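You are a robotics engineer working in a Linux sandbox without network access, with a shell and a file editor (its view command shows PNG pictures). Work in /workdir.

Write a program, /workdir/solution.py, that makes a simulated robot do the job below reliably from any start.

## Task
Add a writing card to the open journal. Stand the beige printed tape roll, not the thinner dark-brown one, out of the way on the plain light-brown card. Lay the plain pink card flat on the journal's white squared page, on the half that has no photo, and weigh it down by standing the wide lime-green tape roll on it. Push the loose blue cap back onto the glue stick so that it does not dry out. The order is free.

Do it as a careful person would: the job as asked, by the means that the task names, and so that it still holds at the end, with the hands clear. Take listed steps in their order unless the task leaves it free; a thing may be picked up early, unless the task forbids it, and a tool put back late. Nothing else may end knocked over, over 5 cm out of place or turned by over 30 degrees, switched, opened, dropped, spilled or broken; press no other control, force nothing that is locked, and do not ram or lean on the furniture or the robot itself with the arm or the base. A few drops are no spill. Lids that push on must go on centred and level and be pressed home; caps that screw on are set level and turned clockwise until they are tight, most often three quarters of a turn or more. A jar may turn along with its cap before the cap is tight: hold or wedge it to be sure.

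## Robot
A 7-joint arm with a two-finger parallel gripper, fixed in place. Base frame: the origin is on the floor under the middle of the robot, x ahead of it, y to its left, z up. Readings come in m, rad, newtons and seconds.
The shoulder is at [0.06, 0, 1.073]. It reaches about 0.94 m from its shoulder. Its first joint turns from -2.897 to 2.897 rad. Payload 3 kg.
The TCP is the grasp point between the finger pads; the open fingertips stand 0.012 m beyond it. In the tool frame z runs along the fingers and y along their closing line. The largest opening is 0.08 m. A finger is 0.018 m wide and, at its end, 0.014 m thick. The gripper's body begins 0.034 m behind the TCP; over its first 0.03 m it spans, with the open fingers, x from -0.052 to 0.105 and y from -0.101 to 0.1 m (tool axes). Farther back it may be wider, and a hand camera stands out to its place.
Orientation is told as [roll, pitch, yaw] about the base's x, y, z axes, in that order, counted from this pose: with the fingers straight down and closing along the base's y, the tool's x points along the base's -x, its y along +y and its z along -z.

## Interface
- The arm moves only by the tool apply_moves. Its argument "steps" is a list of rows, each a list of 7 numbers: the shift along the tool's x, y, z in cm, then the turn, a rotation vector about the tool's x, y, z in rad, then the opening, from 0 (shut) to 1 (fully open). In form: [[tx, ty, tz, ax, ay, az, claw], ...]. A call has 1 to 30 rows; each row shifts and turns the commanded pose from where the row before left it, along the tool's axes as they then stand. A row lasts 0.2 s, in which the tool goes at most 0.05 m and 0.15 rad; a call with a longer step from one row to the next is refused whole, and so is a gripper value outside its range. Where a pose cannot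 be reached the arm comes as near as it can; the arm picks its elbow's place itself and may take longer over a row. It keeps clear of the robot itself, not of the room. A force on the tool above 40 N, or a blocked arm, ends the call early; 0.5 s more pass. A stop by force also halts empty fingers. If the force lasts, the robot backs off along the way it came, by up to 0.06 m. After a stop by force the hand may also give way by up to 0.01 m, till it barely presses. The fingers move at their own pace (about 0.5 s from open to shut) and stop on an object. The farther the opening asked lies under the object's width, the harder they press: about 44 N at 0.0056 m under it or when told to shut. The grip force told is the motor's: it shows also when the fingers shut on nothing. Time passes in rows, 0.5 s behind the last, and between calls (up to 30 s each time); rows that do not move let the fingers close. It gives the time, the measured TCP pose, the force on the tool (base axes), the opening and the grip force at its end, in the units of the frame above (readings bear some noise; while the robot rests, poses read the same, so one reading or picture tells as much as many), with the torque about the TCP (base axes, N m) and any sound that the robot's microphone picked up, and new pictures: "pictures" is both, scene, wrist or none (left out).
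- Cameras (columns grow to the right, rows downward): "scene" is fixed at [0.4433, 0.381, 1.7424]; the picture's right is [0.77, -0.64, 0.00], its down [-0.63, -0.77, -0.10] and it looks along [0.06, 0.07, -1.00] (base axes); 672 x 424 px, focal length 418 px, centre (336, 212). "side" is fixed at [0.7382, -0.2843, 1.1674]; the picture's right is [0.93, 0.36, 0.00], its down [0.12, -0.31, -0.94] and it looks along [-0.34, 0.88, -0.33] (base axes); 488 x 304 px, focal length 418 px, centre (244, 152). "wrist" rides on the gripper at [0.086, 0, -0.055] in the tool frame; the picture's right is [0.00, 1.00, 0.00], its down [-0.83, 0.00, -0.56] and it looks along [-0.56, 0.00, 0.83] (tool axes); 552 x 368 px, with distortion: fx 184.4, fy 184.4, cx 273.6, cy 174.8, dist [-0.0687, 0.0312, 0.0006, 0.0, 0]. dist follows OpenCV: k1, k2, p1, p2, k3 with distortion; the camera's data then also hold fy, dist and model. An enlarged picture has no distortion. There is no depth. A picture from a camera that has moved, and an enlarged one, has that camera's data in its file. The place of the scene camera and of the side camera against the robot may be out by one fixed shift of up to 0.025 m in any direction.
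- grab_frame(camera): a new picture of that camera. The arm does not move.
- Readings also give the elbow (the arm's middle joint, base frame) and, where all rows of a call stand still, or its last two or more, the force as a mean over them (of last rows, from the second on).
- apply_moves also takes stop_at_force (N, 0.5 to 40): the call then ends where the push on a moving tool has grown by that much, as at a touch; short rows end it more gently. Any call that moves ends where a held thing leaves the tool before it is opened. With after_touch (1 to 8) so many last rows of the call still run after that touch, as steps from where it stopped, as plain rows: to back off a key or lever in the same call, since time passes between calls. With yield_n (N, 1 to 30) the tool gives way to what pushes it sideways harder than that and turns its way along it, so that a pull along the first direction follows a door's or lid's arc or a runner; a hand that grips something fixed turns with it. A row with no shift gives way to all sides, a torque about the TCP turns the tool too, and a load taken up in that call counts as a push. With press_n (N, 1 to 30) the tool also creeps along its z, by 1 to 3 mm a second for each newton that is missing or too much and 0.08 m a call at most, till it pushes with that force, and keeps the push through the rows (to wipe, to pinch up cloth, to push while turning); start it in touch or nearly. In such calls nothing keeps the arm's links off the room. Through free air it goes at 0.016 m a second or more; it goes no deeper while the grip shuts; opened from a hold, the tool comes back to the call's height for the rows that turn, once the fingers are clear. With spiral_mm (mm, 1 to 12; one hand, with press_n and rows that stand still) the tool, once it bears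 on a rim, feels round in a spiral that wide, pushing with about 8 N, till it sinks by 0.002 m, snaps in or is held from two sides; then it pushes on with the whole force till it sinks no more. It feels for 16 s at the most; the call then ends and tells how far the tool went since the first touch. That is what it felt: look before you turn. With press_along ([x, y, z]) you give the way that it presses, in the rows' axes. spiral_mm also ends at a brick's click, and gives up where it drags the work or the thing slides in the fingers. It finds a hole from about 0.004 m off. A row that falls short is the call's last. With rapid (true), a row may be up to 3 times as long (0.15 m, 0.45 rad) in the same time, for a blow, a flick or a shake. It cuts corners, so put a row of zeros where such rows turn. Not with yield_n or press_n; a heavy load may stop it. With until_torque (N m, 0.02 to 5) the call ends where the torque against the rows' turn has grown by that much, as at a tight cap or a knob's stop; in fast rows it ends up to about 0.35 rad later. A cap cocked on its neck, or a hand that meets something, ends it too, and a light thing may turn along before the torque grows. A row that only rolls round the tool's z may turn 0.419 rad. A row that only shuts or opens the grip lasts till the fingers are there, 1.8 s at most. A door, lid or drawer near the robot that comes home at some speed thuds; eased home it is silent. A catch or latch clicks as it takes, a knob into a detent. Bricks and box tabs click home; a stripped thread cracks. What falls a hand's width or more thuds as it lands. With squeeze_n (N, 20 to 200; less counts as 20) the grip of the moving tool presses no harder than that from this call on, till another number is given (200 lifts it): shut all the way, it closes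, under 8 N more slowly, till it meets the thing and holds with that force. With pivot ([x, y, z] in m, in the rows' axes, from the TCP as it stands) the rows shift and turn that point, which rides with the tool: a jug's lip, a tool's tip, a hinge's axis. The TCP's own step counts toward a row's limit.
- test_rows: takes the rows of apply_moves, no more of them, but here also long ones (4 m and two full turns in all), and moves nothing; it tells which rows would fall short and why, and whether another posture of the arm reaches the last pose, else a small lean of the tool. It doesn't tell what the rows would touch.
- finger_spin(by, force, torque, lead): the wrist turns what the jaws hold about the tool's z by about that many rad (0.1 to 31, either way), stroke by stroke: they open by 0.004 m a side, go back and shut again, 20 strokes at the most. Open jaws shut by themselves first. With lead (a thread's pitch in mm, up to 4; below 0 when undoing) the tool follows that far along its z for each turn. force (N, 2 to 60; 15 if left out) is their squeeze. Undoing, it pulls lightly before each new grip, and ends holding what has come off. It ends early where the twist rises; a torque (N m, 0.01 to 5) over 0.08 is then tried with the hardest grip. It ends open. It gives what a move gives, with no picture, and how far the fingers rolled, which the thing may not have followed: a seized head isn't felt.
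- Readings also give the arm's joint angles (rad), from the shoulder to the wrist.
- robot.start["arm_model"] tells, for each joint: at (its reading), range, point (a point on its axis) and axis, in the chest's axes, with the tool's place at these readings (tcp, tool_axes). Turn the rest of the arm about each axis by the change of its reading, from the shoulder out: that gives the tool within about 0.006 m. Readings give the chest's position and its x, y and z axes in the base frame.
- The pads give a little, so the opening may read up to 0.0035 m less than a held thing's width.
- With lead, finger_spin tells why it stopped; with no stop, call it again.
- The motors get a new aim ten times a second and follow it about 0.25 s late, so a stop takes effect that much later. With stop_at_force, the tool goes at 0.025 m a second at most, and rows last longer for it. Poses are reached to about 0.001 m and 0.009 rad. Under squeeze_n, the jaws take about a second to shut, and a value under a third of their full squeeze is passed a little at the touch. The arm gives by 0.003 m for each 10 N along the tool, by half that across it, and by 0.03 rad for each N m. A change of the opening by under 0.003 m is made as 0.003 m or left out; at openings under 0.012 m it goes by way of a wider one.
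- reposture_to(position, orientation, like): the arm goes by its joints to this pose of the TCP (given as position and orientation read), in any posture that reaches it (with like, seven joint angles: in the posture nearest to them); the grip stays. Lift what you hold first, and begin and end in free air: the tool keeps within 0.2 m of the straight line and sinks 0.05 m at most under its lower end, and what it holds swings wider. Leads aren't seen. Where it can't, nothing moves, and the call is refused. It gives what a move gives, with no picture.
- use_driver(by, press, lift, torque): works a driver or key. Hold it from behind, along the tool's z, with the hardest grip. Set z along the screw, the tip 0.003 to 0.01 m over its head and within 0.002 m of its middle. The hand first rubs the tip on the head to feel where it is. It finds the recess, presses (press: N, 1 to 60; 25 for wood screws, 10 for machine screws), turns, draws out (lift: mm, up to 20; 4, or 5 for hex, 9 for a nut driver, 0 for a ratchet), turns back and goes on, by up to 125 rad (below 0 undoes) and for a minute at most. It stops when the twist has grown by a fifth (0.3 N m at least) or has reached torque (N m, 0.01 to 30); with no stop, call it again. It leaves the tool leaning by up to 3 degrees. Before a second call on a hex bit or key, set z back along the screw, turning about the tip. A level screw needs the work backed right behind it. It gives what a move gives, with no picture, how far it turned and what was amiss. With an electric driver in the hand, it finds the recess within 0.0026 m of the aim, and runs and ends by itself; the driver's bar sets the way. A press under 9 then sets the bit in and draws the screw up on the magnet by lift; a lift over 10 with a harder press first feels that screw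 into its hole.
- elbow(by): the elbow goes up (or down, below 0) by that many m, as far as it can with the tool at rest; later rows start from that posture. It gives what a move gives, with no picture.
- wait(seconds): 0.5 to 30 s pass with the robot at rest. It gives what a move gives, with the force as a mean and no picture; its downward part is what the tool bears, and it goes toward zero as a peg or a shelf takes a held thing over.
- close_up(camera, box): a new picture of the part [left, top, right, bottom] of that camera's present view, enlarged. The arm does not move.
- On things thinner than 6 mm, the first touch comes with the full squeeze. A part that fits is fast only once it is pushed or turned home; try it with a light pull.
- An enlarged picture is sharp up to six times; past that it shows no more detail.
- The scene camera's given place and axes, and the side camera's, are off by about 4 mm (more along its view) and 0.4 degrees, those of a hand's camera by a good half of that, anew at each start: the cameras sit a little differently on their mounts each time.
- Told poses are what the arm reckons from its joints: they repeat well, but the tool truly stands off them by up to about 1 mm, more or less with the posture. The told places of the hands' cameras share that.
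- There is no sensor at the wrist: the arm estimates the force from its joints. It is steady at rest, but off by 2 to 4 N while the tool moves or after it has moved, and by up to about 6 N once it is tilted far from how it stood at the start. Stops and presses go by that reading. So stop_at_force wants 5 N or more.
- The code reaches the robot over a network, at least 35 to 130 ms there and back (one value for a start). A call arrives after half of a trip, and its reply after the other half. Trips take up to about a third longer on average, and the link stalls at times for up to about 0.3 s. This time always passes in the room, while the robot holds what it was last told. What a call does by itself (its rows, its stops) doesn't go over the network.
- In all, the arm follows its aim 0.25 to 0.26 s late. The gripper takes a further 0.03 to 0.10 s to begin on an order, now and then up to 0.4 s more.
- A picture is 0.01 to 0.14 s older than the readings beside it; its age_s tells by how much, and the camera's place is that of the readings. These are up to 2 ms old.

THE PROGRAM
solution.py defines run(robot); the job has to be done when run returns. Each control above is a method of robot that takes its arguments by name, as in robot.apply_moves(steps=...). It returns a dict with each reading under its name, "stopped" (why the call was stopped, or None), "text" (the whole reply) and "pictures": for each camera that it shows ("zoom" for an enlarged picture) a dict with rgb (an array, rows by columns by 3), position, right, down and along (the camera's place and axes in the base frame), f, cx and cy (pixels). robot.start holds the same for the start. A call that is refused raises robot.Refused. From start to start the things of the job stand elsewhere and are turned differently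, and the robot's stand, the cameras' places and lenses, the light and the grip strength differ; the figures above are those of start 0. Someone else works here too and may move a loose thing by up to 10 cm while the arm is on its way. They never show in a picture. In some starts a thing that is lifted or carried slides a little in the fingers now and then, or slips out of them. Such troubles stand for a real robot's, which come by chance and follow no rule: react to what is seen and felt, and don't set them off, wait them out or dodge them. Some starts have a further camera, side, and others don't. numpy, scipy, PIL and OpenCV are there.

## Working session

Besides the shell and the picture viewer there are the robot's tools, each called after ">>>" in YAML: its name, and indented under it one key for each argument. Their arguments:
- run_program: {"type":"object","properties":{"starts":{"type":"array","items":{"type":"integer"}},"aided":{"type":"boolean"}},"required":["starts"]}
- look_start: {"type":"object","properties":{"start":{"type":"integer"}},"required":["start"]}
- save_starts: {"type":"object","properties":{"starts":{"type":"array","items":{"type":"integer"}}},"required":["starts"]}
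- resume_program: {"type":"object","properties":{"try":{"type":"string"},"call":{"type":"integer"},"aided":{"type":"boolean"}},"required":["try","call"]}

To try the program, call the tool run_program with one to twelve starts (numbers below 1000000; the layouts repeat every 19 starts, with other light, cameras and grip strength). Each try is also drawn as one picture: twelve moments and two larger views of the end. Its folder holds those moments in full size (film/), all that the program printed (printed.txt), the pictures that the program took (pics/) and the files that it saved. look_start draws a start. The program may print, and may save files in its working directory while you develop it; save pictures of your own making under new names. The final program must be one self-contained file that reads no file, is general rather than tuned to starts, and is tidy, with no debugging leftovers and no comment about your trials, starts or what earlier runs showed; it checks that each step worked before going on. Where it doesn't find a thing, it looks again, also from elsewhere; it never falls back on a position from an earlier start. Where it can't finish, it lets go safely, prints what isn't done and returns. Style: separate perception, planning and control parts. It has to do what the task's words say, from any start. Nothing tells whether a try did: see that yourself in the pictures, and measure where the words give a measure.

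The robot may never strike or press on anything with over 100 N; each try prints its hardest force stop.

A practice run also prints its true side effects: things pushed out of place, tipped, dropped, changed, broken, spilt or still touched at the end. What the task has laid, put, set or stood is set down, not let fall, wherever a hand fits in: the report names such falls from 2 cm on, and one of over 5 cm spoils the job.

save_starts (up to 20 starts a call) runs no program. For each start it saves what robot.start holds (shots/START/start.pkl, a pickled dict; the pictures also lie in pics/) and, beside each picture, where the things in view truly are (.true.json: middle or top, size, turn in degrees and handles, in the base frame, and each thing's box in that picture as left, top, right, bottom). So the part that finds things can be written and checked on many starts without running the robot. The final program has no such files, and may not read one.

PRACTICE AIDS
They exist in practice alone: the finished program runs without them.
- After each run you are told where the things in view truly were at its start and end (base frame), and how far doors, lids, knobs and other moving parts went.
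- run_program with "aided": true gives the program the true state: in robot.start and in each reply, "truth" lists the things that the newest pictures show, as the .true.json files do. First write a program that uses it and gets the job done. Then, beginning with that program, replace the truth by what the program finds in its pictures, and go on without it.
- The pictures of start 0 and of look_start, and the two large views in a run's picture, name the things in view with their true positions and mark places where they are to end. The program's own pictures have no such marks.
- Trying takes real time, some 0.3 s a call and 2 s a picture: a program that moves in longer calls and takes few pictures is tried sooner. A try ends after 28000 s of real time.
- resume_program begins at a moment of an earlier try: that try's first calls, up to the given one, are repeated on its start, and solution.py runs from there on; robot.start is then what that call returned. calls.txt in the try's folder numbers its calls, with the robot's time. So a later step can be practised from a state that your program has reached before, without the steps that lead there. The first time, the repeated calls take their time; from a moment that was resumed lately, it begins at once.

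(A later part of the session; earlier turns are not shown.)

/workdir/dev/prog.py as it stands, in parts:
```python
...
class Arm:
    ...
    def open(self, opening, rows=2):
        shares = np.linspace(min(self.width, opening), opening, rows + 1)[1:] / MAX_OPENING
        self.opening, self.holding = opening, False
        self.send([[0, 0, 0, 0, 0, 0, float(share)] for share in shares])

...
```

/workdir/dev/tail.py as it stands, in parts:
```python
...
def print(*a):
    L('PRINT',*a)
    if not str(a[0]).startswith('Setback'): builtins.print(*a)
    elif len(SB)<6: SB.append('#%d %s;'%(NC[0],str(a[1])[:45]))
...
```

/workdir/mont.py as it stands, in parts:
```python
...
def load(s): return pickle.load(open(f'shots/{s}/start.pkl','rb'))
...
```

```bash
cd /workdir; cat src/30_control.py src/40_observer.py
```

```text
# ---------------------------------------------------------------- control

class Arm:
    """Turns poses into robot calls, and notices when one goes wrong."""

    def __init__(self, robot):
        self.robot, self.reading = robot, robot.start
        self.model = ArmModel(robot.start)
        self.opening = MAX_OPENING      # as asked
        self.holding = False
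        self.snaps = 0                  # how many the microphone has picked up

    @property
    def pose(self):
        return Pose(np.array(self.reading["position"], float),
                    Rotation.from_euler("xyz", self.reading["orientation"]).as_matrix() @ FINGERS_DOWN)

    @property
    def width(self):
        return self.reading["grip_width"]

    def call(self, control, **arguments):
        try:
            reply = getattr(self.robot, control)(**arguments)
        except self.robot.Refused as refusal:
            raise Setback(f"the robot refused {control}: {refusal}") from None
        if "position" in reply:
            self.reading = reply
        self.snaps += "snap" in str(reply.get("heard"))
        return reply

    def rows(self, poses, step, turn_step):
        rows, last = [], self.pose
        for pose in poses:
            shift, spin = pose.position - last.position, turn_between(last.axes, pose.axes)
            count = math.ceil(max(np.linalg.norm(shift) / step, np.linalg.norm(spin) / turn_step, 1))
            for i in range(count):
                axes = last.axes @ turn(spin * i / count)
                rows.append([*map(float, 100 * shift @ axes / count), *map(float, spin / count),
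                             self.opening / MAX_OPENING])
            last = pose
        return rows

    def send(self, rows, **options):
        """Run rows; returns why they were stopped, if they were."""
        for first in range(0, len(rows), 30):
            stopped = self.call("apply_moves", steps=rows[first:first + 30], **options)["stopped"]
            if stopped and "left the tool" in stopped:
                self.holding = False
                raise Setback("it slipped out of the fingers")
            if stopped:
                return stopped
        return None

    def go(self, *poses, step=0.04, turn_step=0.13):
        """Move through free air along these poses; what the first go leaves of the way, a second makes up."""
        for route, slack in ((poses, 0.003), (poses[-1:], 0.008)):
            stopped = self.send(self.rows(route, step, turn_step))
            if stopped:
                raise Setback(f"the arm was stopped: {stopped}")
            if np.linalg.norm(self.pose.position - poses[-1].position) < slack:
                return
        raise Setback("the arm fell short of its aim")

    def shift(self, vector, step=0.04):
        self.go(Pose(self.pose.position + vector, self.pose.axes), step=step)

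    def travel(self, goal, floor):
        """Go to a pose: up, over at a height that keeps the whole hand above the floor, and down."""
        start, boxes = self.pose, hand_boxes(MAX_OPENING)
        if gap(start.position, goal.position) > 0.012 or np.linalg.norm(turn_between(start.axes, goal.axes)) > 0.12:
            height = floor + max(depth_below(pose.axes, boxes) for pose in (start, *self.model.arc(start, goal)))
        else:
            height = max(start.position[2], goal.position[2])
        first, last = (raised(pose, max(0, height - pose.position[2])) for pose in (start, goal))
        if first.position[2] > start.position[2] + 0.005:
            self.go(first)
        self.go(*self.model.arc(first, last))
        if last.position[2] > goal.position[2]:
            self.go(goal, step=0.02)

    def feel(self, goal, step=0.004):
        """Move gently to a pose; tells whether a touch ended the move. A stop counts once it recurs."""
        before = None
        for _ in range(5):
            if not self.send(self.rows([goal], step, 0.05), stop_at_force=6 if step > 0.001 else 5):
                return False
            if before is not None and np.linalg.norm(self.pose.position - before) < 0.0015:
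                break
            before, step = self.pose.position, min(step, 0.001)
        return True

    def ease(self, goal):
        """Creep to a pose, so slowly that a touch on the way stays light enough for paper."""
        return self.feel(goal, step=0.0004)

    def approach(self, goal):
        """Move gently to a pose that should be free."""
        if self.feel(goal) and np.linalg.norm(self.pose.position - goal.position) > 0.003:
            raise Setback("something is in the hand's way")

    def rest(self, rows=1, **options):
        return self.send([[0, 0, 0, 0, 0, 0, self.opening / MAX_OPENING]] * rows, **options)

    def open(self, opening, rows=2):
        shares = np.linspace(min(self.width, opening), opening, rows + 1)[1:] / MAX_OPENING
        self.opening, self.holding = opening, False
        self.send([[0, 0, 0, 0, 0, 0, float(share)] for share in shares])

    def shut(self, squeeze):
        self.opening = 0.0
        self.rest(3, squeeze_n=squeeze)
        self.holding = True

    def press_home(self, snaps):
        """Press what the hand holds straight down, ever harder till one more snap is heard; then take the load off."""
        down = -self.pose.axes[2]
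        for force in (12, 17, 22, 26, 30):
            self.rest(8, press_n=force, press_along=down.tolist())
            if self.snaps > snaps:
                break
        else:
            self.send([[*map(float, 0.04 * down), 0, 0, 0, 0]] * 3)     # a little harder than press_n goes
        self.rest(6, press_n=3, press_along=down.tolist())

    def jiggle(self):
        """Lift the hand a little, wag it along the closing line and about its axis, and bring it back."""
        start, lifted = self.pose, raised(self.pose, 0.005)
        wag = [Pose(lifted.position + 0.004 * side * start.axes[:, 1], start.axes @ turn([0, 0, 0.14 * side]))
               for side in (1, -1)]
        self.go(lifted, *wag * 6, lifted, start, step=0.0042, turn_step=0.145)

    def rub(self, goal, depth):
        """From a light touch, bear down and move to a pose at the same height; then lift off.

        The load comes on only while the fingers move, since a start under load jolts them."""
        start = self.pose
        shift, spin = (goal.position - start.position) * [1, 1, 0], turn_between(start.axes, goal.axes)
        count = int(np.clip(max(np.linalg.norm(shift) / 0.003, 2 + np.linalg.norm(spin) / 0.045), 4, 28))
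        poses = [Pose(start.position + shift * i / count - min(i / 3, 1) * depth * UP,
                      start.axes @ turn(spin * max(i - 2, 0) / (count - 2))) for i in range(1, count + 1)]
        self.send(self.rows([*poses, poses[-1], raised(poses[-1], 0.015)], 0.02, 0.1))

    def reposture(self, pose, joints):
        orientation = Rotation.from_matrix(pose.axes @ FINGERS_DOWN).as_euler("xyz")
        reply = self.call("reposture_to", position=pose.position.tolist(), orientation=orientation.tolist(),
                          like=joints.tolist())
        if reply["stopped"]:
            raise Setback(f"the arm was stopped: {reply['stopped']}")

    def picture(self, camera, box=None):
        if box is None:
            return self.call("grab_frame", camera=camera)["pictures"][camera]
        return self.call("close_up", camera=camera, box=box)["pictures"]["zoom"]
# ---------------------------------------------------------------- looking about

Look = namedtuple("Look", "size height sure")   # a thing's radius and middle height; the score that confirms it
LOOKS = {"pink card": Look(0.064, 0, 0.2), "brown card": Look(0.064, 0, 0.2), "page": Look(0.13, 0, 0.25),
         "beige roll": Look(0.03, 0.012, 0.25), "lime roll": Look(0.035, 0.016, 0.25), "cap": Look(0.02, 0.014, 0.4),
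         "glue stick": Look(0.04, 0.04, 0.3), "capped stick": Look(0.045, 0.046, 0.3)}
HEADROOM = 0.11                         # over the desk, the hand travels above all that stands within reach
REACH = 0.93
LOOKOUTS = [(offset, 0.68) for offset in (0.0, -0.4, -0.8, -1.2, 0.4, 0.8, 1.2)] \
    + [(offset, 0.45) for offset in (1.1, 0.55, 0.0, -0.55, -1.1)]      # bearing from the journal's, and radius


class Observer:
    """Points the cameras at things, and remembers where each was last seen."""

    def __init__(self, arm):
        self.arm, self.model = arm, arm.model
        self.pictures = arm.robot.start["pictures"]
        self.lens, self.lens_pose = View(self.pictures["wrist"]), arm.pose
        self.camera_error = np.zeros(3)         # of the wrist camera's told place, in the tool's axes
        self.desk = DESK_HEIGHT
        self.edge = find_desk_edge(View(self.pictures["scene"]), self.desk)
        self.places = {}

    def on_desk(self, points):
        return ((points - self.edge.point) @ self.edge.inward > -0.04) \
            & (np.linalg.norm((points - self.model.shoulder)[..., :2], axis=-1) < REACH)

    def ground(self, point):
        """The point below this one on the desk, or on the journal."""
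        page = self.places.get("page")
        local = page and ((point - page.position) @ turn(page.yaw * UP))[:2]
        on_journal = page and np.all((local > JOURNAL[0]) & (local < JOURNAL[1]))
        return at_height(point, self.desk + (PAGE_HEIGHT if on_journal else 0))

    def hover(self, pose):
        self.arm.travel(pose, self.desk + HEADROOM)

    def wrist_view(self, target=None, radius=0.0, held=None):
        """A picture from the hand, enlarged round a target if one is given."""
        pose, box, size = self.arm.pose, None, np.array([self.lens.width, self.lens.height])
        if target is not None:
            local = (ball(target, radius) - pose.position) @ pose.axes
            pixels = np.clip(self.lens.project(self.lens_pose.position + local @ self.lens_pose.axes.T), 0, size)
            extent = size * max(np.max(np.ptp(pixels, axis=0) / size), 1 / 6)
            if extent[0] < 0.9 * size[0]:
                corner = np.clip((pixels.min(0) + pixels.max(0) - extent) / 2, 0, size - extent)
                box = [int(value) for value in (*corner, *(corner + extent))]
        return View(self.arm.picture("wrist", box), pose.axes @ self.camera_error,
                    hand_blockers(pose, self.arm.width, held))

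    def recognise(self, view, name, near, radius, expected=None):
        """The thing's exact place in a close view, or None. Where it is expected, its outline alone will do."""
        fits = []
        if expected:
            sighting, share = refine(view, name, expected)
            if share > 0.7:
                return sighting
            fits.append((share if share > 0.5 else 0, sighting))
        ground = at_height(near, self.desk) if name == "page" else self.ground(near)
        for rough in find_shape(view, SHAPES[name], ground, radius, self.on_desk):
            away = heading(bearing(rough.position - view.origin))
            for shift in (0.0, -0.005, 0.005):
                if rough.score > LOOKS[name].sure and all(share < 0.7 for share, _ in fits):
                    fits.append(refine(view, name, rough._replace(position=rough.position + shift * away))[::-1])
        share, sighting = max(fits, key=lambda fit: fit[0], default=(0, None))
        return sighting if share > 0.3 else None

    def glance(self, name, near=None, radius=0.02, held=None):
        """Look for a thing near a place, by default its last one, without moving; None if it is not there."""
        expected = self.places[name] if near is None else None
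        near = expected.position if expected else near
        view = self.wrist_view(near + LOOKS[name].height * UP, LOOKS[name].size + radius + 0.015, held)
        sighting = self.recognise(view, name, near, radius, expected)
        if sighting:
            self.places[name] = sighting
        return sighting

    def behind_stick(self, point, twist):
        """Whether the glue stick hides a point from the hand above it, twisted like this."""
        stick = self.places.get("glue stick")
        if stick is None:
            return False
        beyond, aside, _ = (point - stick.position) @ turn((self.model.azimuth(point) + twist) * UP)
        return bool(0 < beyond < 0.07 and abs(aside) < 0.03)

    def inspect(self, name, guess):
        """Go and look for a thing from above a place, and follow it if it lies off to one side."""
        for _ in range(3):
            twist = 0.0 if name.endswith("stick") else min((0.0, 1.5, -1.5), key=lambda t: self.behind_stick(guess, t))
            back = LOOKS[name].height * heading(self.model.azimuth(guess) + twist)      # so that its flank shows
            pose = self.model.viewpoint(at_height(guess - back, self.desk), 0.15, twist)
            if pose is None:
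                return None
            self.hover(pose)
            sighting = self.glance(name, guess, 0.035) or self.glance(name, guess, 0.13)
            if sighting is None or gap(sighting.position, guess) < 0.03:
                return sighting
            guess = sighting.position
        return None

    def wide_views(self, name):
        """Pictures of the whole desk: from the fixed cameras, then from the hand at one lookout after another."""
        fixed = [camera for camera in ("scene", "side") if camera in self.pictures]
        if name.endswith("stick"):
            fixed.reverse()
        if name not in self.places:
            yield from (View(self.pictures[camera]) for camera in fixed)
        yield from (View(self.arm.picture(camera)) for camera in fixed)
        page = self.places.get("page")
        middle = self.model.azimuth(page.position) if page else bearing(self.edge.inward)
        for offset, radius in LOOKOUTS:
            target = at_height(self.model.shoulder + (radius + 0.1) * heading(middle + offset), self.desk)
            if (target - self.edge.point) @ self.edge.inward > -0.1:
                self.hover(self.model.from_polar([radius, middle + offset, self.desk + 0.2, 0, 0, -0.1]))
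                yield self.wrist_view(target, 0.2)
                if radius == LOOKOUTS[0][1]:
                    yield View(self.arm.picture("scene"))

    def guesses(self, name):
        if name in self.places:
            yield self.places[name].position
        for view in self.wide_views(name):
            for sighting in find_shape(view, SHAPES[name], at_height(self.model.shoulder, self.desk), REACH,
                                       self.on_desk, 2):
                if sighting.score > 0.6 * LOOKS[name].sure:
                    yield sighting.position
        if name == "cap" and "glue stick" in self.places:
            stick = self.places["glue stick"].position
            yield stick + 0.03 * heading(self.model.azimuth(stick))

    def locate(self, name):
        """Look at a thing from close by; if it is not where it was, search the desk for it."""
        tried = []
        for guess in self.guesses(name):
            if all(gap(guess, other) > 0.025 for other in tried):
                tried.append(guess)
                sighting = self.inspect(name, guess)
                if sighting:
                    return sighting
        self.places.pop(name, None)
        raise NotFound(f"the {name} is nowhere to be seen")

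    def cap_mouth(self):
        """The direction in which the open end of the cap points."""
        cap, obstacles = self.places["cap"], obstacle_points(self.places, ("cap",))
        for pose in peek_poses(self.model, cap, obstacles) if cap.lying else [self.arm.pose]:
            self.hover(pose)
            view = self.wrist_view(cap.position + LOOKS["cap"].height * UP, 0.04)
            seen = self.recognise(view, "cap", cap.position, 0.02, cap)
            if seen and seen.lying == cap.lying:
                return cap_frame(seen).axes[:, 2] * (1 if shows_bore(view, seen) else -1)
        raise NoRoom("there is no clear view of the cap's end")

    def measure_edge(self, near):
        """Take a close look at the desk's edge beside a place."""
        inside = (near - self.edge.point) @ self.edge.inward
        for depth in (0.13, 0.17):
            pose = self.model.viewpoint(at_height(near + (depth - inside) * self.edge.inward, self.desk), 0.2)
            if pose is None:
                continue
            self.hover(pose)
            edge = self.edge._replace(point=at_height(self.edge.point, self.desk))
            edge, share = fit_desk_edge(self.wrist_view(), edge, near, 0.2)
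            if share > 0.35:
                self.edge = edge
                return
        raise Setback("the desk's edge is not to be made out")

    def clutter_map(self):
        """A function that rates points from 0, bare desk as the hand now sees it, to 1."""
        view = self.wrist_view()
        covered = view.clear * (1 - np.maximum(view.colour("desk"), cv2.dilate(view.colour("pink"), np.ones((5, 5)))))
        return lambda points: view.read(covered, view.project(points)) \
            * ((points - self.edge.point) @ self.edge.inward > 0.01)

    def calibrate_camera(self, name):
        """Find how far the wrist camera sits off its told place, from a card seen with the hand twisted three ways."""
        card = self.locate(name)
        equations, measured = [], []
        for twist in (-1.5, 0.05, 1.6):
            self.hover(Pose(card.position + 0.14 * UP, leaning(self.model.azimuth(card.position) + twist)))
            view = self.wrist_view(card.position, 0.1)
            seen = self.recognise(view, name, card.position, 0.02)
            if seen is None:
                raise Setback(f"the {name} has moved")
            measured.append(fit_card(view, seen, view.red, free_height=True)[0].position)
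            equations.append(np.hstack([np.eye(2), -self.arm.pose.axes[:2, :2]]))
        equations, targets = np.vstack(equations), np.array(measured)[:, :2].ravel()
        solution = np.linalg.lstsq(equations, targets, rcond=None)[0]
        if np.abs(equations @ solution - targets).max() > 0.001 or np.abs(solution[2:]).max() > 0.012:
            raise Setback(f"the {name} has moved")
        self.camera_error[:2] += solution[2:]
        self.desk = np.mean(measured, 0)[2]
        self.places[name] = card._replace(position=at_height(solution, self.desk))

    def correct_height(self, felt):
        """The desk was felt at this height; what the wrist camera made of it was off by the difference."""
        rise = felt - self.desk
        self.camera_error[2] -= rise
        self.places = {name: seen._replace(position=seen.position + rise * UP) for name, seen in self.places.items()}
        self.edge = self.edge._replace(point=at_height(self.edge.point, felt))
        self.desk = felt
```

View /workdir/runs/063_start1026/film/09_228s.png

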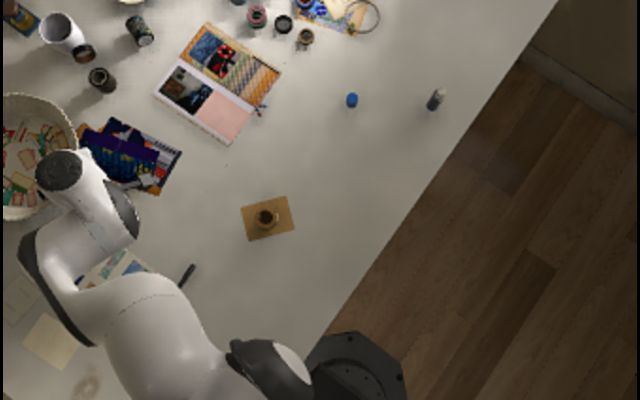

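```bash
cd /workdir; python3 - <<'E'
import json,glob,os
from PIL import Image,ImageDraw
d='runs/063_start1026/pics/'
names=['150_zoom','152_zoom','154_zoom','156_zoom','160_zoom','164_zoom','165_wrist','167_zoom','169_zoom','172_zoom','175_zoom','177_zoom','183_wrist','193_zoom','194_zoom']
W,H=420,280
im=Image.new('RGB',(W*4,H*4))
for i,n in enumerate(names):
    p=Image.open(d+n+'.png').convert('RGB').resize((W,H))
    j=json.load(open(d+n+'.json'))
    ImageDraw.Draw(p).text((3,3),n+' '+str([round(x,3) for x in j['position']]),fill='yellow')
    im.paste(p,((i%4)*W,(i//4)*H))
    print(n,[round(x,3) for x in j['position']],[round(x,2) for x in j['along']],[round(x,2) for x in j['right']])
im.save('dev/m1026.png')
E
```

```text
150_zoom [0.409, 0.598, 0.942] [0.34, 0.59, -0.74] [-0.87, 0.5, 0.0]
152_zoom [0.186, 0.63, 0.954] [0.11, 0.55, -0.83] [-0.98, 0.2, -0.0]
154_zoom [0.41, 0.597, 0.941] [0.35, 0.58, -0.74] [-0.86, 0.51, -0.0]
156_zoom [0.185, 0.63, 0.955] [0.11, 0.56, -0.82] [-0.98, 0.2, 0.0]
160_zoom [0.188, 0.637, 0.859] [0.14, 0.7, -0.7] [-0.98, 0.2, -0.0]
164_zoom [0.187, 0.629, 0.954] [0.11, 0.55, -0.83] [-0.98, 0.2, -0.0]
165_wrist [0.187, 0.629, 0.955] [0.11, 0.55, -0.83] [-0.98, 0.2, 0.0]
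167_zoom [0.152, 0.662, 0.955] [0.07, 0.55, -0.83] [-0.99, 0.14, 0.01]
169_zoom [0.409, 0.598, 0.941] [0.34, 0.59, -0.73] [-0.86, 0.5, 0.0]
172_zoom [0.152, 0.663, 0.953] [0.08, 0.55, -0.83] [-0.99, 0.14, -0.01]
175_zoom [0.251, 0.721, 0.859] [-0.64, 0.31, -0.7] [-0.44, -0.9, 0.01]
177_zoom [0.25, 0.72, 0.812] [-0.64, 0.32, -0.7] [-0.45, -0.89, 0.0]
183_wrist [0.421, 0.616, 0.842] [0.36, 0.62, -0.7] [-0.86, 0.5, -0.0]
193_zoom [0.401, 0.585, 0.942] [0.34, 0.59, -0.73] [-0.87, 0.5, -0.0]
194_zoom [0.401, 0.585, 0.942] [0.34, 0.59, -0.73] [-0.87, 0.5, -0.0]
```

View /workdir/dev/m1026.png

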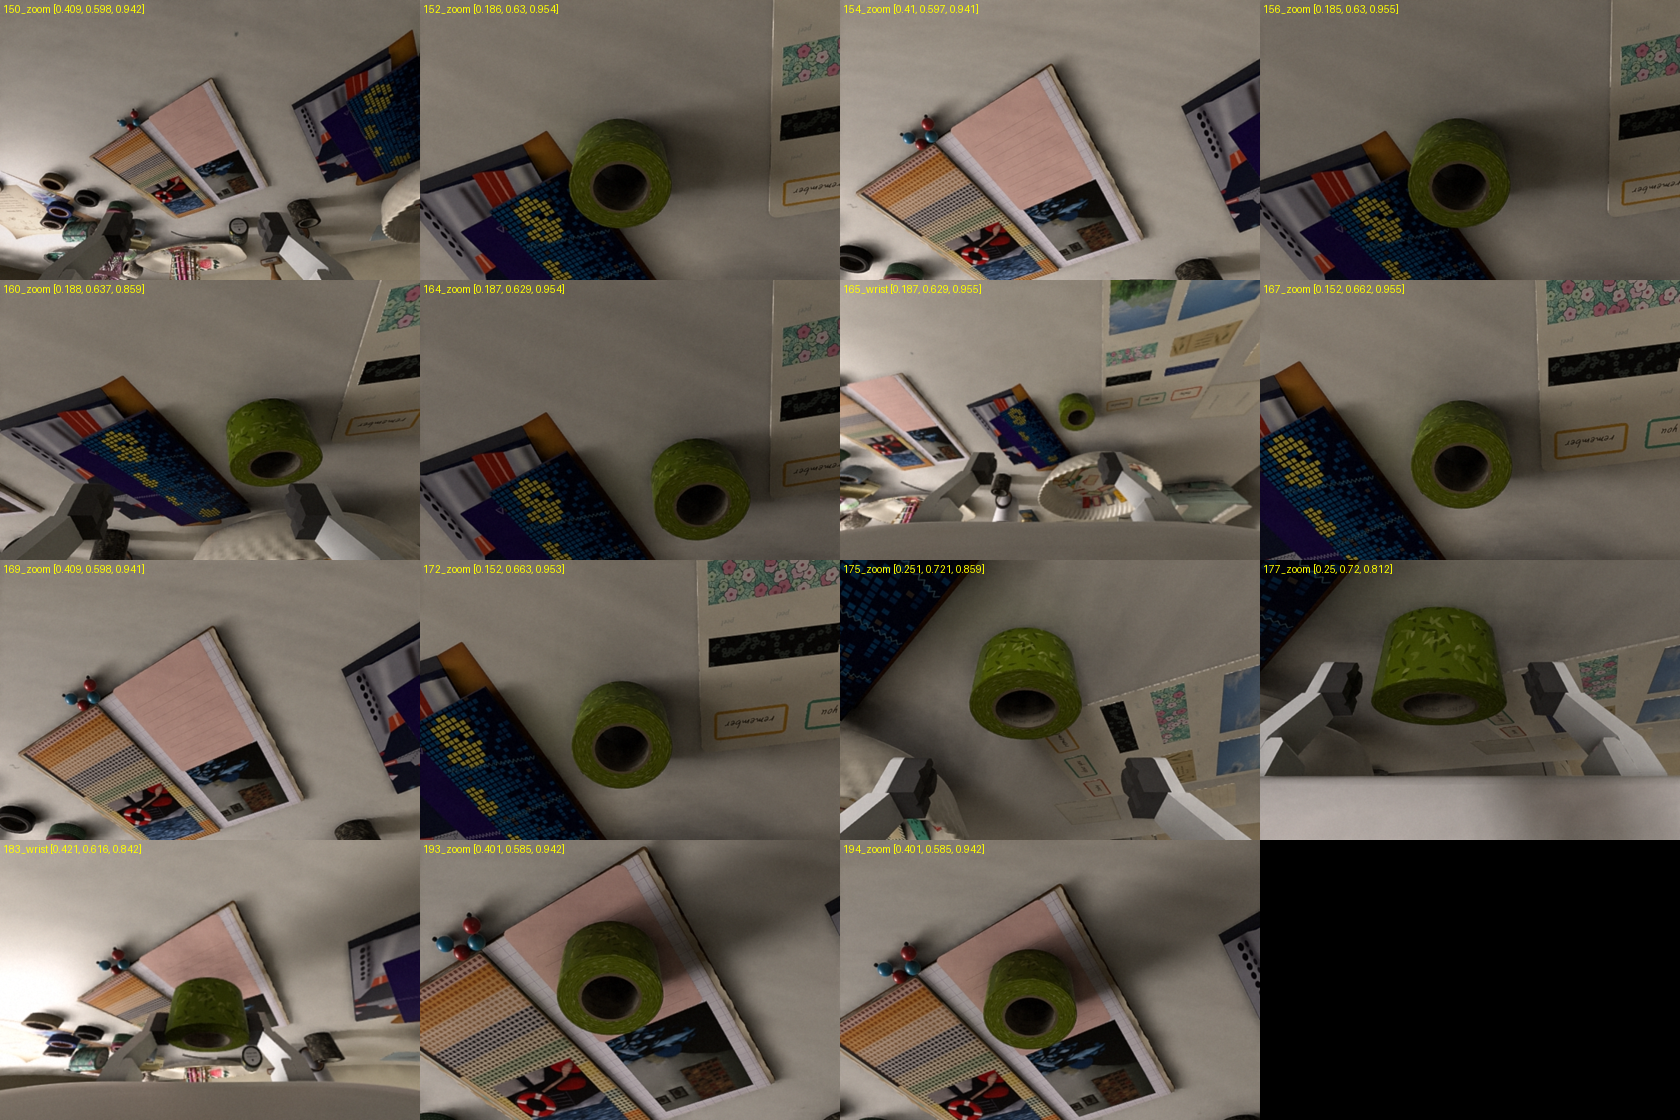

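```bash
cd /workdir; python3 - <<'E'
import json,glob,os
from PIL import Image,ImageDraw
d='runs/063_start1026/film/'
fs=sorted(glob.glob(d+'*.png'))
sel=[fs[i] for i in (0,7,8,9,10,11)]
im=Image.new('RGB',(6*280,440))
for i,f in enumerate(sel):
    p=Image.open(f).convert('RGB')
    print(p.size)
    p=p.crop((0,60,140,280)).resize((280,440),Image.LANCZOS)
    ImageDraw.Draw(p).text((3,3),os.path.basename(f),fill='yellow')
    im.paste(p,(i*280,0))
im.save('dev/m1026b.png')
E
ls shots | head -50; ls shots/0 shots/0/pics 2>/dev/null
```

```text
(640, 400)
(640, 400)
(640, 400)
(640, 400)
(640, 400)
(640, 400)
0
1
10
11
12
13
14
15
16
17
18
19
2
20
21
22
23
24
25
26
27
28
29
3
30
31
32
33
34
35
36
37
38
39
4
40
41
42
43
44
45
46
47
48
49
5
50
51
52
53
shots/0:
pics
start.pkl

shots/0/pics:
000_scene.json
000_scene.png
000_scene.true.json
000_side.json
000_side.png
000_side.true.json
000_wrist.json
000_wrist.png
000_wrist.true.json
```

View /workdir/dev/m1026b.png

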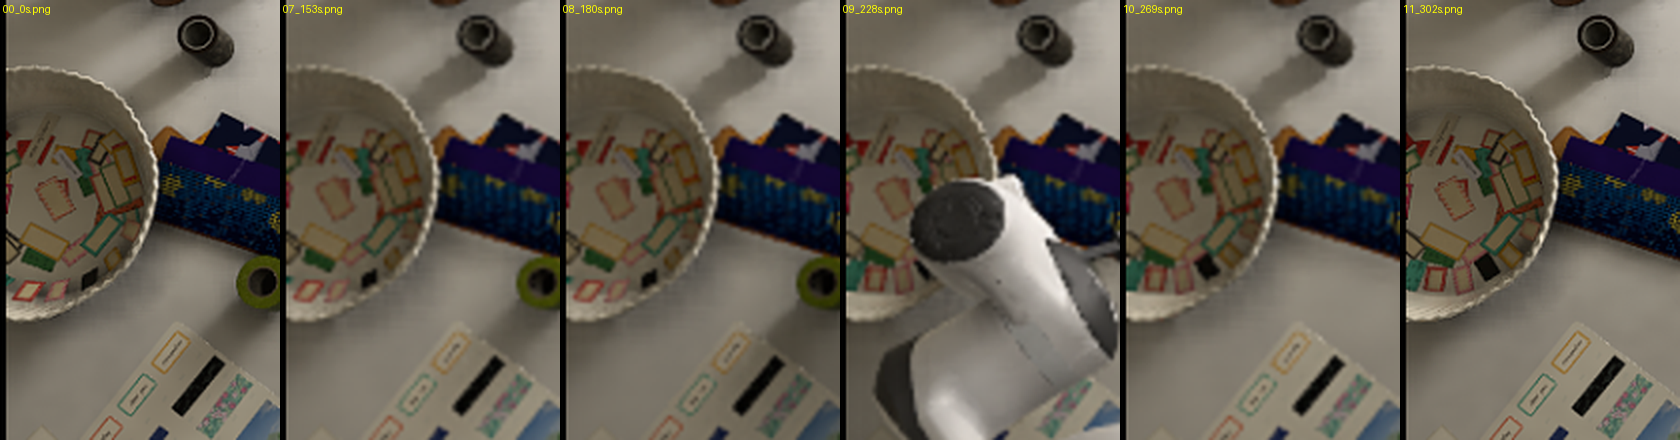

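```bash
cd /workdir; python3 - <<'E'
import json,glob
import numpy as np
for s in (0,19,38,57,76):
    for cam in ('scene',):
        try: t=json.load(open(f'shots/{s}/pics/000_{cam}.true.json'))
        except Exception as e: print(e); continue
        if s==0: print(type(t), (t if not isinstance(t,dict) else t.get('things',t))[:1] if isinstance(t,list) else list(t)[:5])
names={}
for f in glob.glob('shots/*/pics/000_*.true.json'):
    s=int(f.split('/')[1])
    if s%19: continue
    t=json.load(open(f))
    things=t if isinstance(t,list) else t['things']
    for th in things:
        names.setdefault((th['name'],tuple(np.round(th.get('middle',th.get('top')),2))),th)
for k,th in sorted(names.items()):
    print(th['name'],th.get('middle',th.get('top')),th.get('size'),th.get('turn'))
E
```

```text
<class 'dict'> ['time_s', 'things']Traceback (most recent call last):
  File "<stdin>", line 15, in <module>
    return _wrapfunc(a, 'round', decimals=decimals, out=out)
    return _wrapit(obj, method, *args, **kwds)
    result = getattr(arr, method)(*args, **kwds)
TypeError: unsupported operand type(s) for *: 'NoneType' and 'float'
```

```bash
cd /workdir; python3 - <<'E'
import json,glob
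import numpy as np
t=json.load(open('shots/0/pics/000_scene.true.json'))
print(t['things'][0])
names={}
for f in glob.glob('shots/*/pics/000_*.true.json'):
    s=int(f.split('/')[1])
    if s%19: continue
    t=json.load(open(f))
    for th in t['things']:
        k=[v for kk,v in th.items() if kk in('middle','top','center','centre','position')]
        names.setdefault((th['name'],str(np.round(k[0],2)) if k else ''),(s,th))
for k,(s,th) in sorted(names.items()):
    print(s,{a:b for a,b in th.items() if 'box' not in a})
E
```

```text
{'name': 'vintage label tape roll', 'centre': [0.449, 0.684, 0.767], 'size': [0.046, 0.046, 0.025], 'yaw': -25.0, 'tilt': 0, 'foot_top_z': [0.754, 0.779], 'box': [245, 138, 267, 159]}
57 {'name': 'glue cap', 'centre': [0.66, 0.49, 0.764], 'size': [0.026, 0.027, 0.028], 'yaw': 0.0, 'tilt': 0, 'foot_top_z': [0.75, 0.778]}
76 {'name': 'glue stick', 'centre': [0.759, 0.343, 0.79], 'size': [0.026, 0.026, 0.081], 'yaw': 45.0, 'tilt': 0, 'foot_top_z': [0.75, 0.831]}
76 {'name': 'kraft journalling card', 'centre': [0.346, 0.486, 0.75], 'size': [0.076, 0.102, 0.0], 'yaw': 51.0, 'tilt': 0, 'foot_top_z': [0.75, 0.75]}
76 {'name': 'pink journalling card', 'centre': [0.413, 0.318, 0.75], 'size': [0.076, 0.102, 0.0], 'yaw': -154.0, 'tilt': 0, 'foot_top_z': [0.75, 0.75]}
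76 {'name': 'squared page lower half', 'top': [0.471, 0.699, 0.754], 'size': [0.09, 0.094], 'yaw': 2.0}
76 {'name': 'vintage label tape roll', 'centre': [0.449, 0.684, 0.767], 'size': [0.046, 0.046, 0.025], 'yaw': -25.0, 'tilt': 0, 'foot_top_z': [0.754, 0.779]}
76 {'name': 'wide lime tape roll', 'centre': [0.209, 0.731, 0.766], 'size': [0.055, 0.055, 0.032], 'yaw': 157.0, 'tilt': 0, 'foot_top_z': [0.75, 0.783]}
```

```bash
cd /workdir; python3 - <<'E'
from PIL import Image,ImageDraw
fs=['runs/063_start1026/pics/000_scene.png','runs/063_start1026/pics/000_side.png','runs/063_start1026/pics/165_wrist.png','shots/0/pics/000_side.png','shots/19/pics/000_scene.png','shots/57/pics/000_scene.png']
im=Image.new('RGB',(1680,900))
for i,f in enumerate(fs):
    p=Image.open(f).convert('RGB'); print(f,p.size)
    p.thumbnail((560,450))
    im.paste(p,((i%3)*560,(i//3)*450))
im.save('dev/m1026c.png')
E
cat src/10_percept.py | head -150
```

```text
runs/063_start1026/pics/000_scene.png (672, 424)
runs/063_start1026/pics/000_side.png (488, 304)
runs/063_start1026/pics/165_wrist.png (552, 368)
shots/0/pics/000_side.png (488, 304)
shots/19/pics/000_scene.png (672, 424)
shots/57/pics/000_scene.png (672, 424)
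# ---------------------------------------------------------------- perception

Sighting = namedtuple("Sighting", "position yaw score lying", defaults=[False])     # position: the middle of the foot
Shape = namedtuple("Shape", "parts seed symmetry")          # symmetry None: round, it faces the camera
Edge = namedtuple("Edge", "point inward")                   # the desk's near edge


class View:
    """A picture with its camera model, and its colours as they differ from the desk's."""

    def __init__(self, picture, shift=(0.0, 0.0, 0.0), blockers=()):
        self.rgb = np.asarray(picture["rgb"])
        self.height, self.width = self.rgb.shape[:2]
        self.origin = np.asarray(picture["position"], float) + shift
        self.axes = np.array([picture["right"], picture["down"], picture["along"]], float)
        self.focal = np.array([picture["f"], picture.get("fy", picture["f"])], float)
        self.centre = np.array([picture["cx"], picture["cy"]], float) - 0.5
        self.dist = np.zeros(5) if picture.get("dist") is None else np.asarray(picture["dist"], float)
        self.clear = np.ones((self.height, self.width), np.float32)
        for points in blockers:
            ahead = points[(points - self.origin) @ self.axes[2] > 0.01]
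            if len(ahead) > 2:
                pixels = np.clip(self.project(ahead), -3000, 3000).astype(np.int32)
                cv2.fillConvexPoly(self.clear, cv2.convexHull(pixels), 0.0)
        self.light, self.red, self.yellow = self._against_desk()
        self._colours = {}

    def _against_desk(self):
        """Log brightness, red-green and yellow-blue, each less the value of the bare desk nearby."""
        r, g, b = np.moveaxis(np.log(cv2.GaussianBlur(self.rgb.astype(np.float32), (0, 0), 0.6) + 6), -1, 0)
        tones = np.dstack([(r + g + b) / 3, r - g, (r + g) / 2 - b])
        small = cv2.resize(tones, None, fx=0.25, fy=0.25, interpolation=cv2.INTER_AREA)
        light, red, yellow = np.moveaxis(small, -1, 0)
        rough = cv2.morphologyEx(light, cv2.MORPH_GRADIENT, np.ones((3, 3), np.uint8))
        usable = (rough < 0.12) & (light < 5.5) & (cv2.resize(self.clear, light.shape[::-1]) > 0.99)
        greyness = np.exp(-((red - 0.05) / 0.2) ** 2 - ((yellow - 0.12) / 0.3) ** 2)
        votes, reds, yellows = np.histogram2d(red.ravel(), yellow.ravel(), 60, [(-0.5, 0.7)] * 2,
                                              weights=(usable * greyness * np.exp(light)).ravel())
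        i, j = np.unravel_index(cv2.GaussianBlur(votes, (0, 0), 1.0).argmax(), votes.shape)
        desk = np.zeros_like(small) + np.float32([0, reds[i] + 0.01, yellows[j] + 0.01])
        for _ in range(3):
            alike = usable & (np.abs(red - desk[..., 1]) < 0.05) & (np.abs(yellow - desk[..., 2]) < 0.08)
            weight = (alike & (light > desk[..., 0] - 0.25)).astype(np.float32)[..., None] + 1e-12
            sums = np.dstack([small * weight, weight])
            sums = cv2.GaussianBlur(sums, (0, 0), 5) + 0.02 * cv2.GaussianBlur(sums, (0, 0), 16) \
                + 1e-4 * sums.mean((0, 1))
            desk = sums[..., :3] / sums[..., 3:]
        return np.moveaxis(tones - cv2.resize(desk, (self.width, self.height)), -1, 0).copy()

    def colour(self, name):
        if name not in self._colours:
            if name.startswith("not "):
                self._colours[name] = 1 - self.colour(name[4:])
            else:
                self._colours[name] = COLOURS[name](self.light, self.red, self.yellow).astype(np.float32)
        return self._colours[name]

    def project(self, points):
        """Pixels of points in the base frame; those behind the lens land far outside the picture."""
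        local = (np.asarray(points, float) - self.origin) @ self.axes.T
        x, y = np.moveaxis(np.clip(local[..., :2] / np.maximum(local[..., 2:], 1e-3), -9, 9), -1, 0)
        if self.dist.any():
            k1, k2, p1, p2, k3 = self.dist
            r2 = x * x + y * y
            gain = 1 + r2 * (k1 + r2 * (k2 + r2 * k3))
            x, y = (x * gain + 2 * p1 * x * y + p2 * (r2 + 2 * x * x),
                    y * gain + p1 * (r2 + 2 * y * y) + 2 * p2 * x * y)
        return np.where(local[..., 2:] > 1e-3, np.stack([x, y], -1) * self.focal + self.centre, -1e4)

    @staticmethod
    def read(image, pixels):
        """The image's values at a 2-D array of pixels; 0 outside it."""
        pixels = pixels.astype(np.float32)
        return cv2.remap(image, pixels[..., 0], pixels[..., 1], cv2.INTER_LINEAR)


COLOURS = {
    "pink": lambda v, r, y: ramp(r, .06, .12) * ramp(r, .55, .4) * ramp(r - y, -.12, -.02) * ramp(v, -1.1, -.7),
    "tan": lambda v, r, y: ramp(y, .2, .34) * ramp(r, .07, .14) * ramp(y - r, .03, .12) * ramp(v, -1.5, -1.1),
    "beige": lambda v, r, y: ramp(y, .14, .28) * ramp(r, -.02, .04) * ramp(v, -1.8, -1.3),
    "lime": lambda v, r, y: ramp(y, .3, .55) * ramp(r, .08, 0),
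    "blue": lambda v, r, y: ramp(y, -.18, -.38) * ramp(r, -.1, -.3),
    "dark": lambda v, r, y: ramp(v, -.45, -.85),
    "hole": lambda v, r, y: np.maximum(ramp(v, -.35, -.75) * ramp(y, .42, .25), ramp(v, -1.2, -1.6) * ramp(y, .9, .6)),
    "bluish": lambda v, r, y: ramp(y + r, -.06, -.4) * ramp(v, -.15, -.4),
    "grey": lambda v, r, y: (.6 + .4 * ramp(v, -.1, -.5)) * ramp(np.hypot(r, y), .5, .25),
    "desk": lambda v, r, y: ramp(np.hypot(r, .7 * y), .17, .09) * ramp(v, -1.15, -.7),
    "paper": lambda v, r, y: ramp(np.hypot(r, .7 * (y + .08)), .17, .1) * ramp(v, -.6, -.3),
    "paper or pink": lambda v, r, y: np.maximum(COLOURS["paper"](v, r, y), COLOURS["pink"](v, r, y)),
    "bright": lambda v, r, y: ramp(np.hypot(r, y), .15, .3) * ramp(v, -1.2, -.8),
}


def around(colour, cylinder, power, margins=(0.003, 0.007)):
    """Parts just outside the outline of a standing cylinder seen from +x: before, behind, left and right."""
    radii, heights = cylinder.radius + np.array(margins), np.linspace(0, cylinder.height, 4)
    return [(colour, points, power) for points in (
        arcs(radii, [0], -60, 60, 5), arcs(radii, [cylinder.height], 120, 240, 5),
        arcs(radii, heights, 90, 90, 1), arcs(radii, heights, -90, -90, 1))]


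def flank(cylinder, heights):
    return arcs([cylinder.radius], heights, -55, 55, 5)


def card_shape(colour):
    points, normals = rim(CARD_LENGTH, CARD_WIDTH)
    inside = np.vstack([points - margin * normals for margin in (0.002, 0.006, 0.018)])
    outside = np.vstack([points + margin * normals for margin in (0.002, 0.007)])
    return Shape([(colour, inside, 1.5), ("not " + colour, outside, 1.5)], (colour, [0, 0.028, 0]), math.pi)


def roll_shape(roll, top_colour, flank_colour):
    top = arcs([BORE_RADIUS + 0.002, roll.radius - 0.002], [roll.height], count=11, last=147)
    bore = arcs([0.005, BORE_RADIUS - 0.004], [roll.height], count=8, last=135)
    return Shape([(top_colour, top, 2), ("hole", bore, 1.2),
                  (flank_colour, flank(roll, np.array([0.2, 0.5, 0.8]) * roll.height), 0.3),
                  *around("not " + top_colour, roll, 0.08, (0.002, 0.004))],
                 (top_colour, [0, roll.radius - 0.005, roll.height]), None)


def cap_shape(cap):
    top = arcs([0.005, cap.radius - 0.002], [cap.height], count=8, last=135)
    return Shape([("blue", np.vstack([top, flank(cap, [0.003, 0.01, 0.018, 0.025])]), 1.2),
                  *around("not blue", cap, 0.4, (0.002, 0.005)), *around("desk", cap, 0.25, (0.005, 0.012))],
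                 ("blue", [cap.radius - 0.003, 0, cap.height - 0.006]), None)


def stick_shape(stick):
    """Two blue bands with a grey or black label between them, under a pale tip."""
    foot, band = np.array([0.003, 0.009]), np.array([0.061, 0.063])
    beside = arcs([stick.radius + 0.004, stick.radius + 0.009], np.r_[foot, band], -90, 90, 2)
    tip = arcs([0.002, 0.006], [stick.height], count=4, last=90)
    return Shape([("bluish", flank(stick, foot), 0.8), ("bluish", flank(stick, band), 0.8),
                  ("grey", flank(stick, np.linspace(0.018, 0.053, 5)), 1), ("desk", tip, 0.7),
                  ("not blue", beside, 2), *around("desk", stick, 0.08, (0.004, 0.012))],
                 ("bluish", [stick.radius, 0, 0.006]), None)


def capped_shape(stick):
    """A blue foot and a blue head with the label between them."""
    foot, head = np.array([0.003, 0.009]), np.linspace(0.062, 0.09, 8)
    beside = arcs([stick.radius + 0.004, stick.radius + 0.009], np.r_[foot, head], -90, 90, 2)
    return Shape([("bluish", flank(stick, foot), 0.8), ("bluish", flank(stick, head), 2),
                  ("not blue", flank(stick, np.linspace(0.018, 0.053, 5)), 1), ("not blue", beside, 2),
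                  *around("not blue", stick, 0.3)], ("bluish", [stick.radius, 0, 0.006]), None)


def page_shape():
    """The journal about the middle of its free half page; x points to the photo, y away from the spine."""
```

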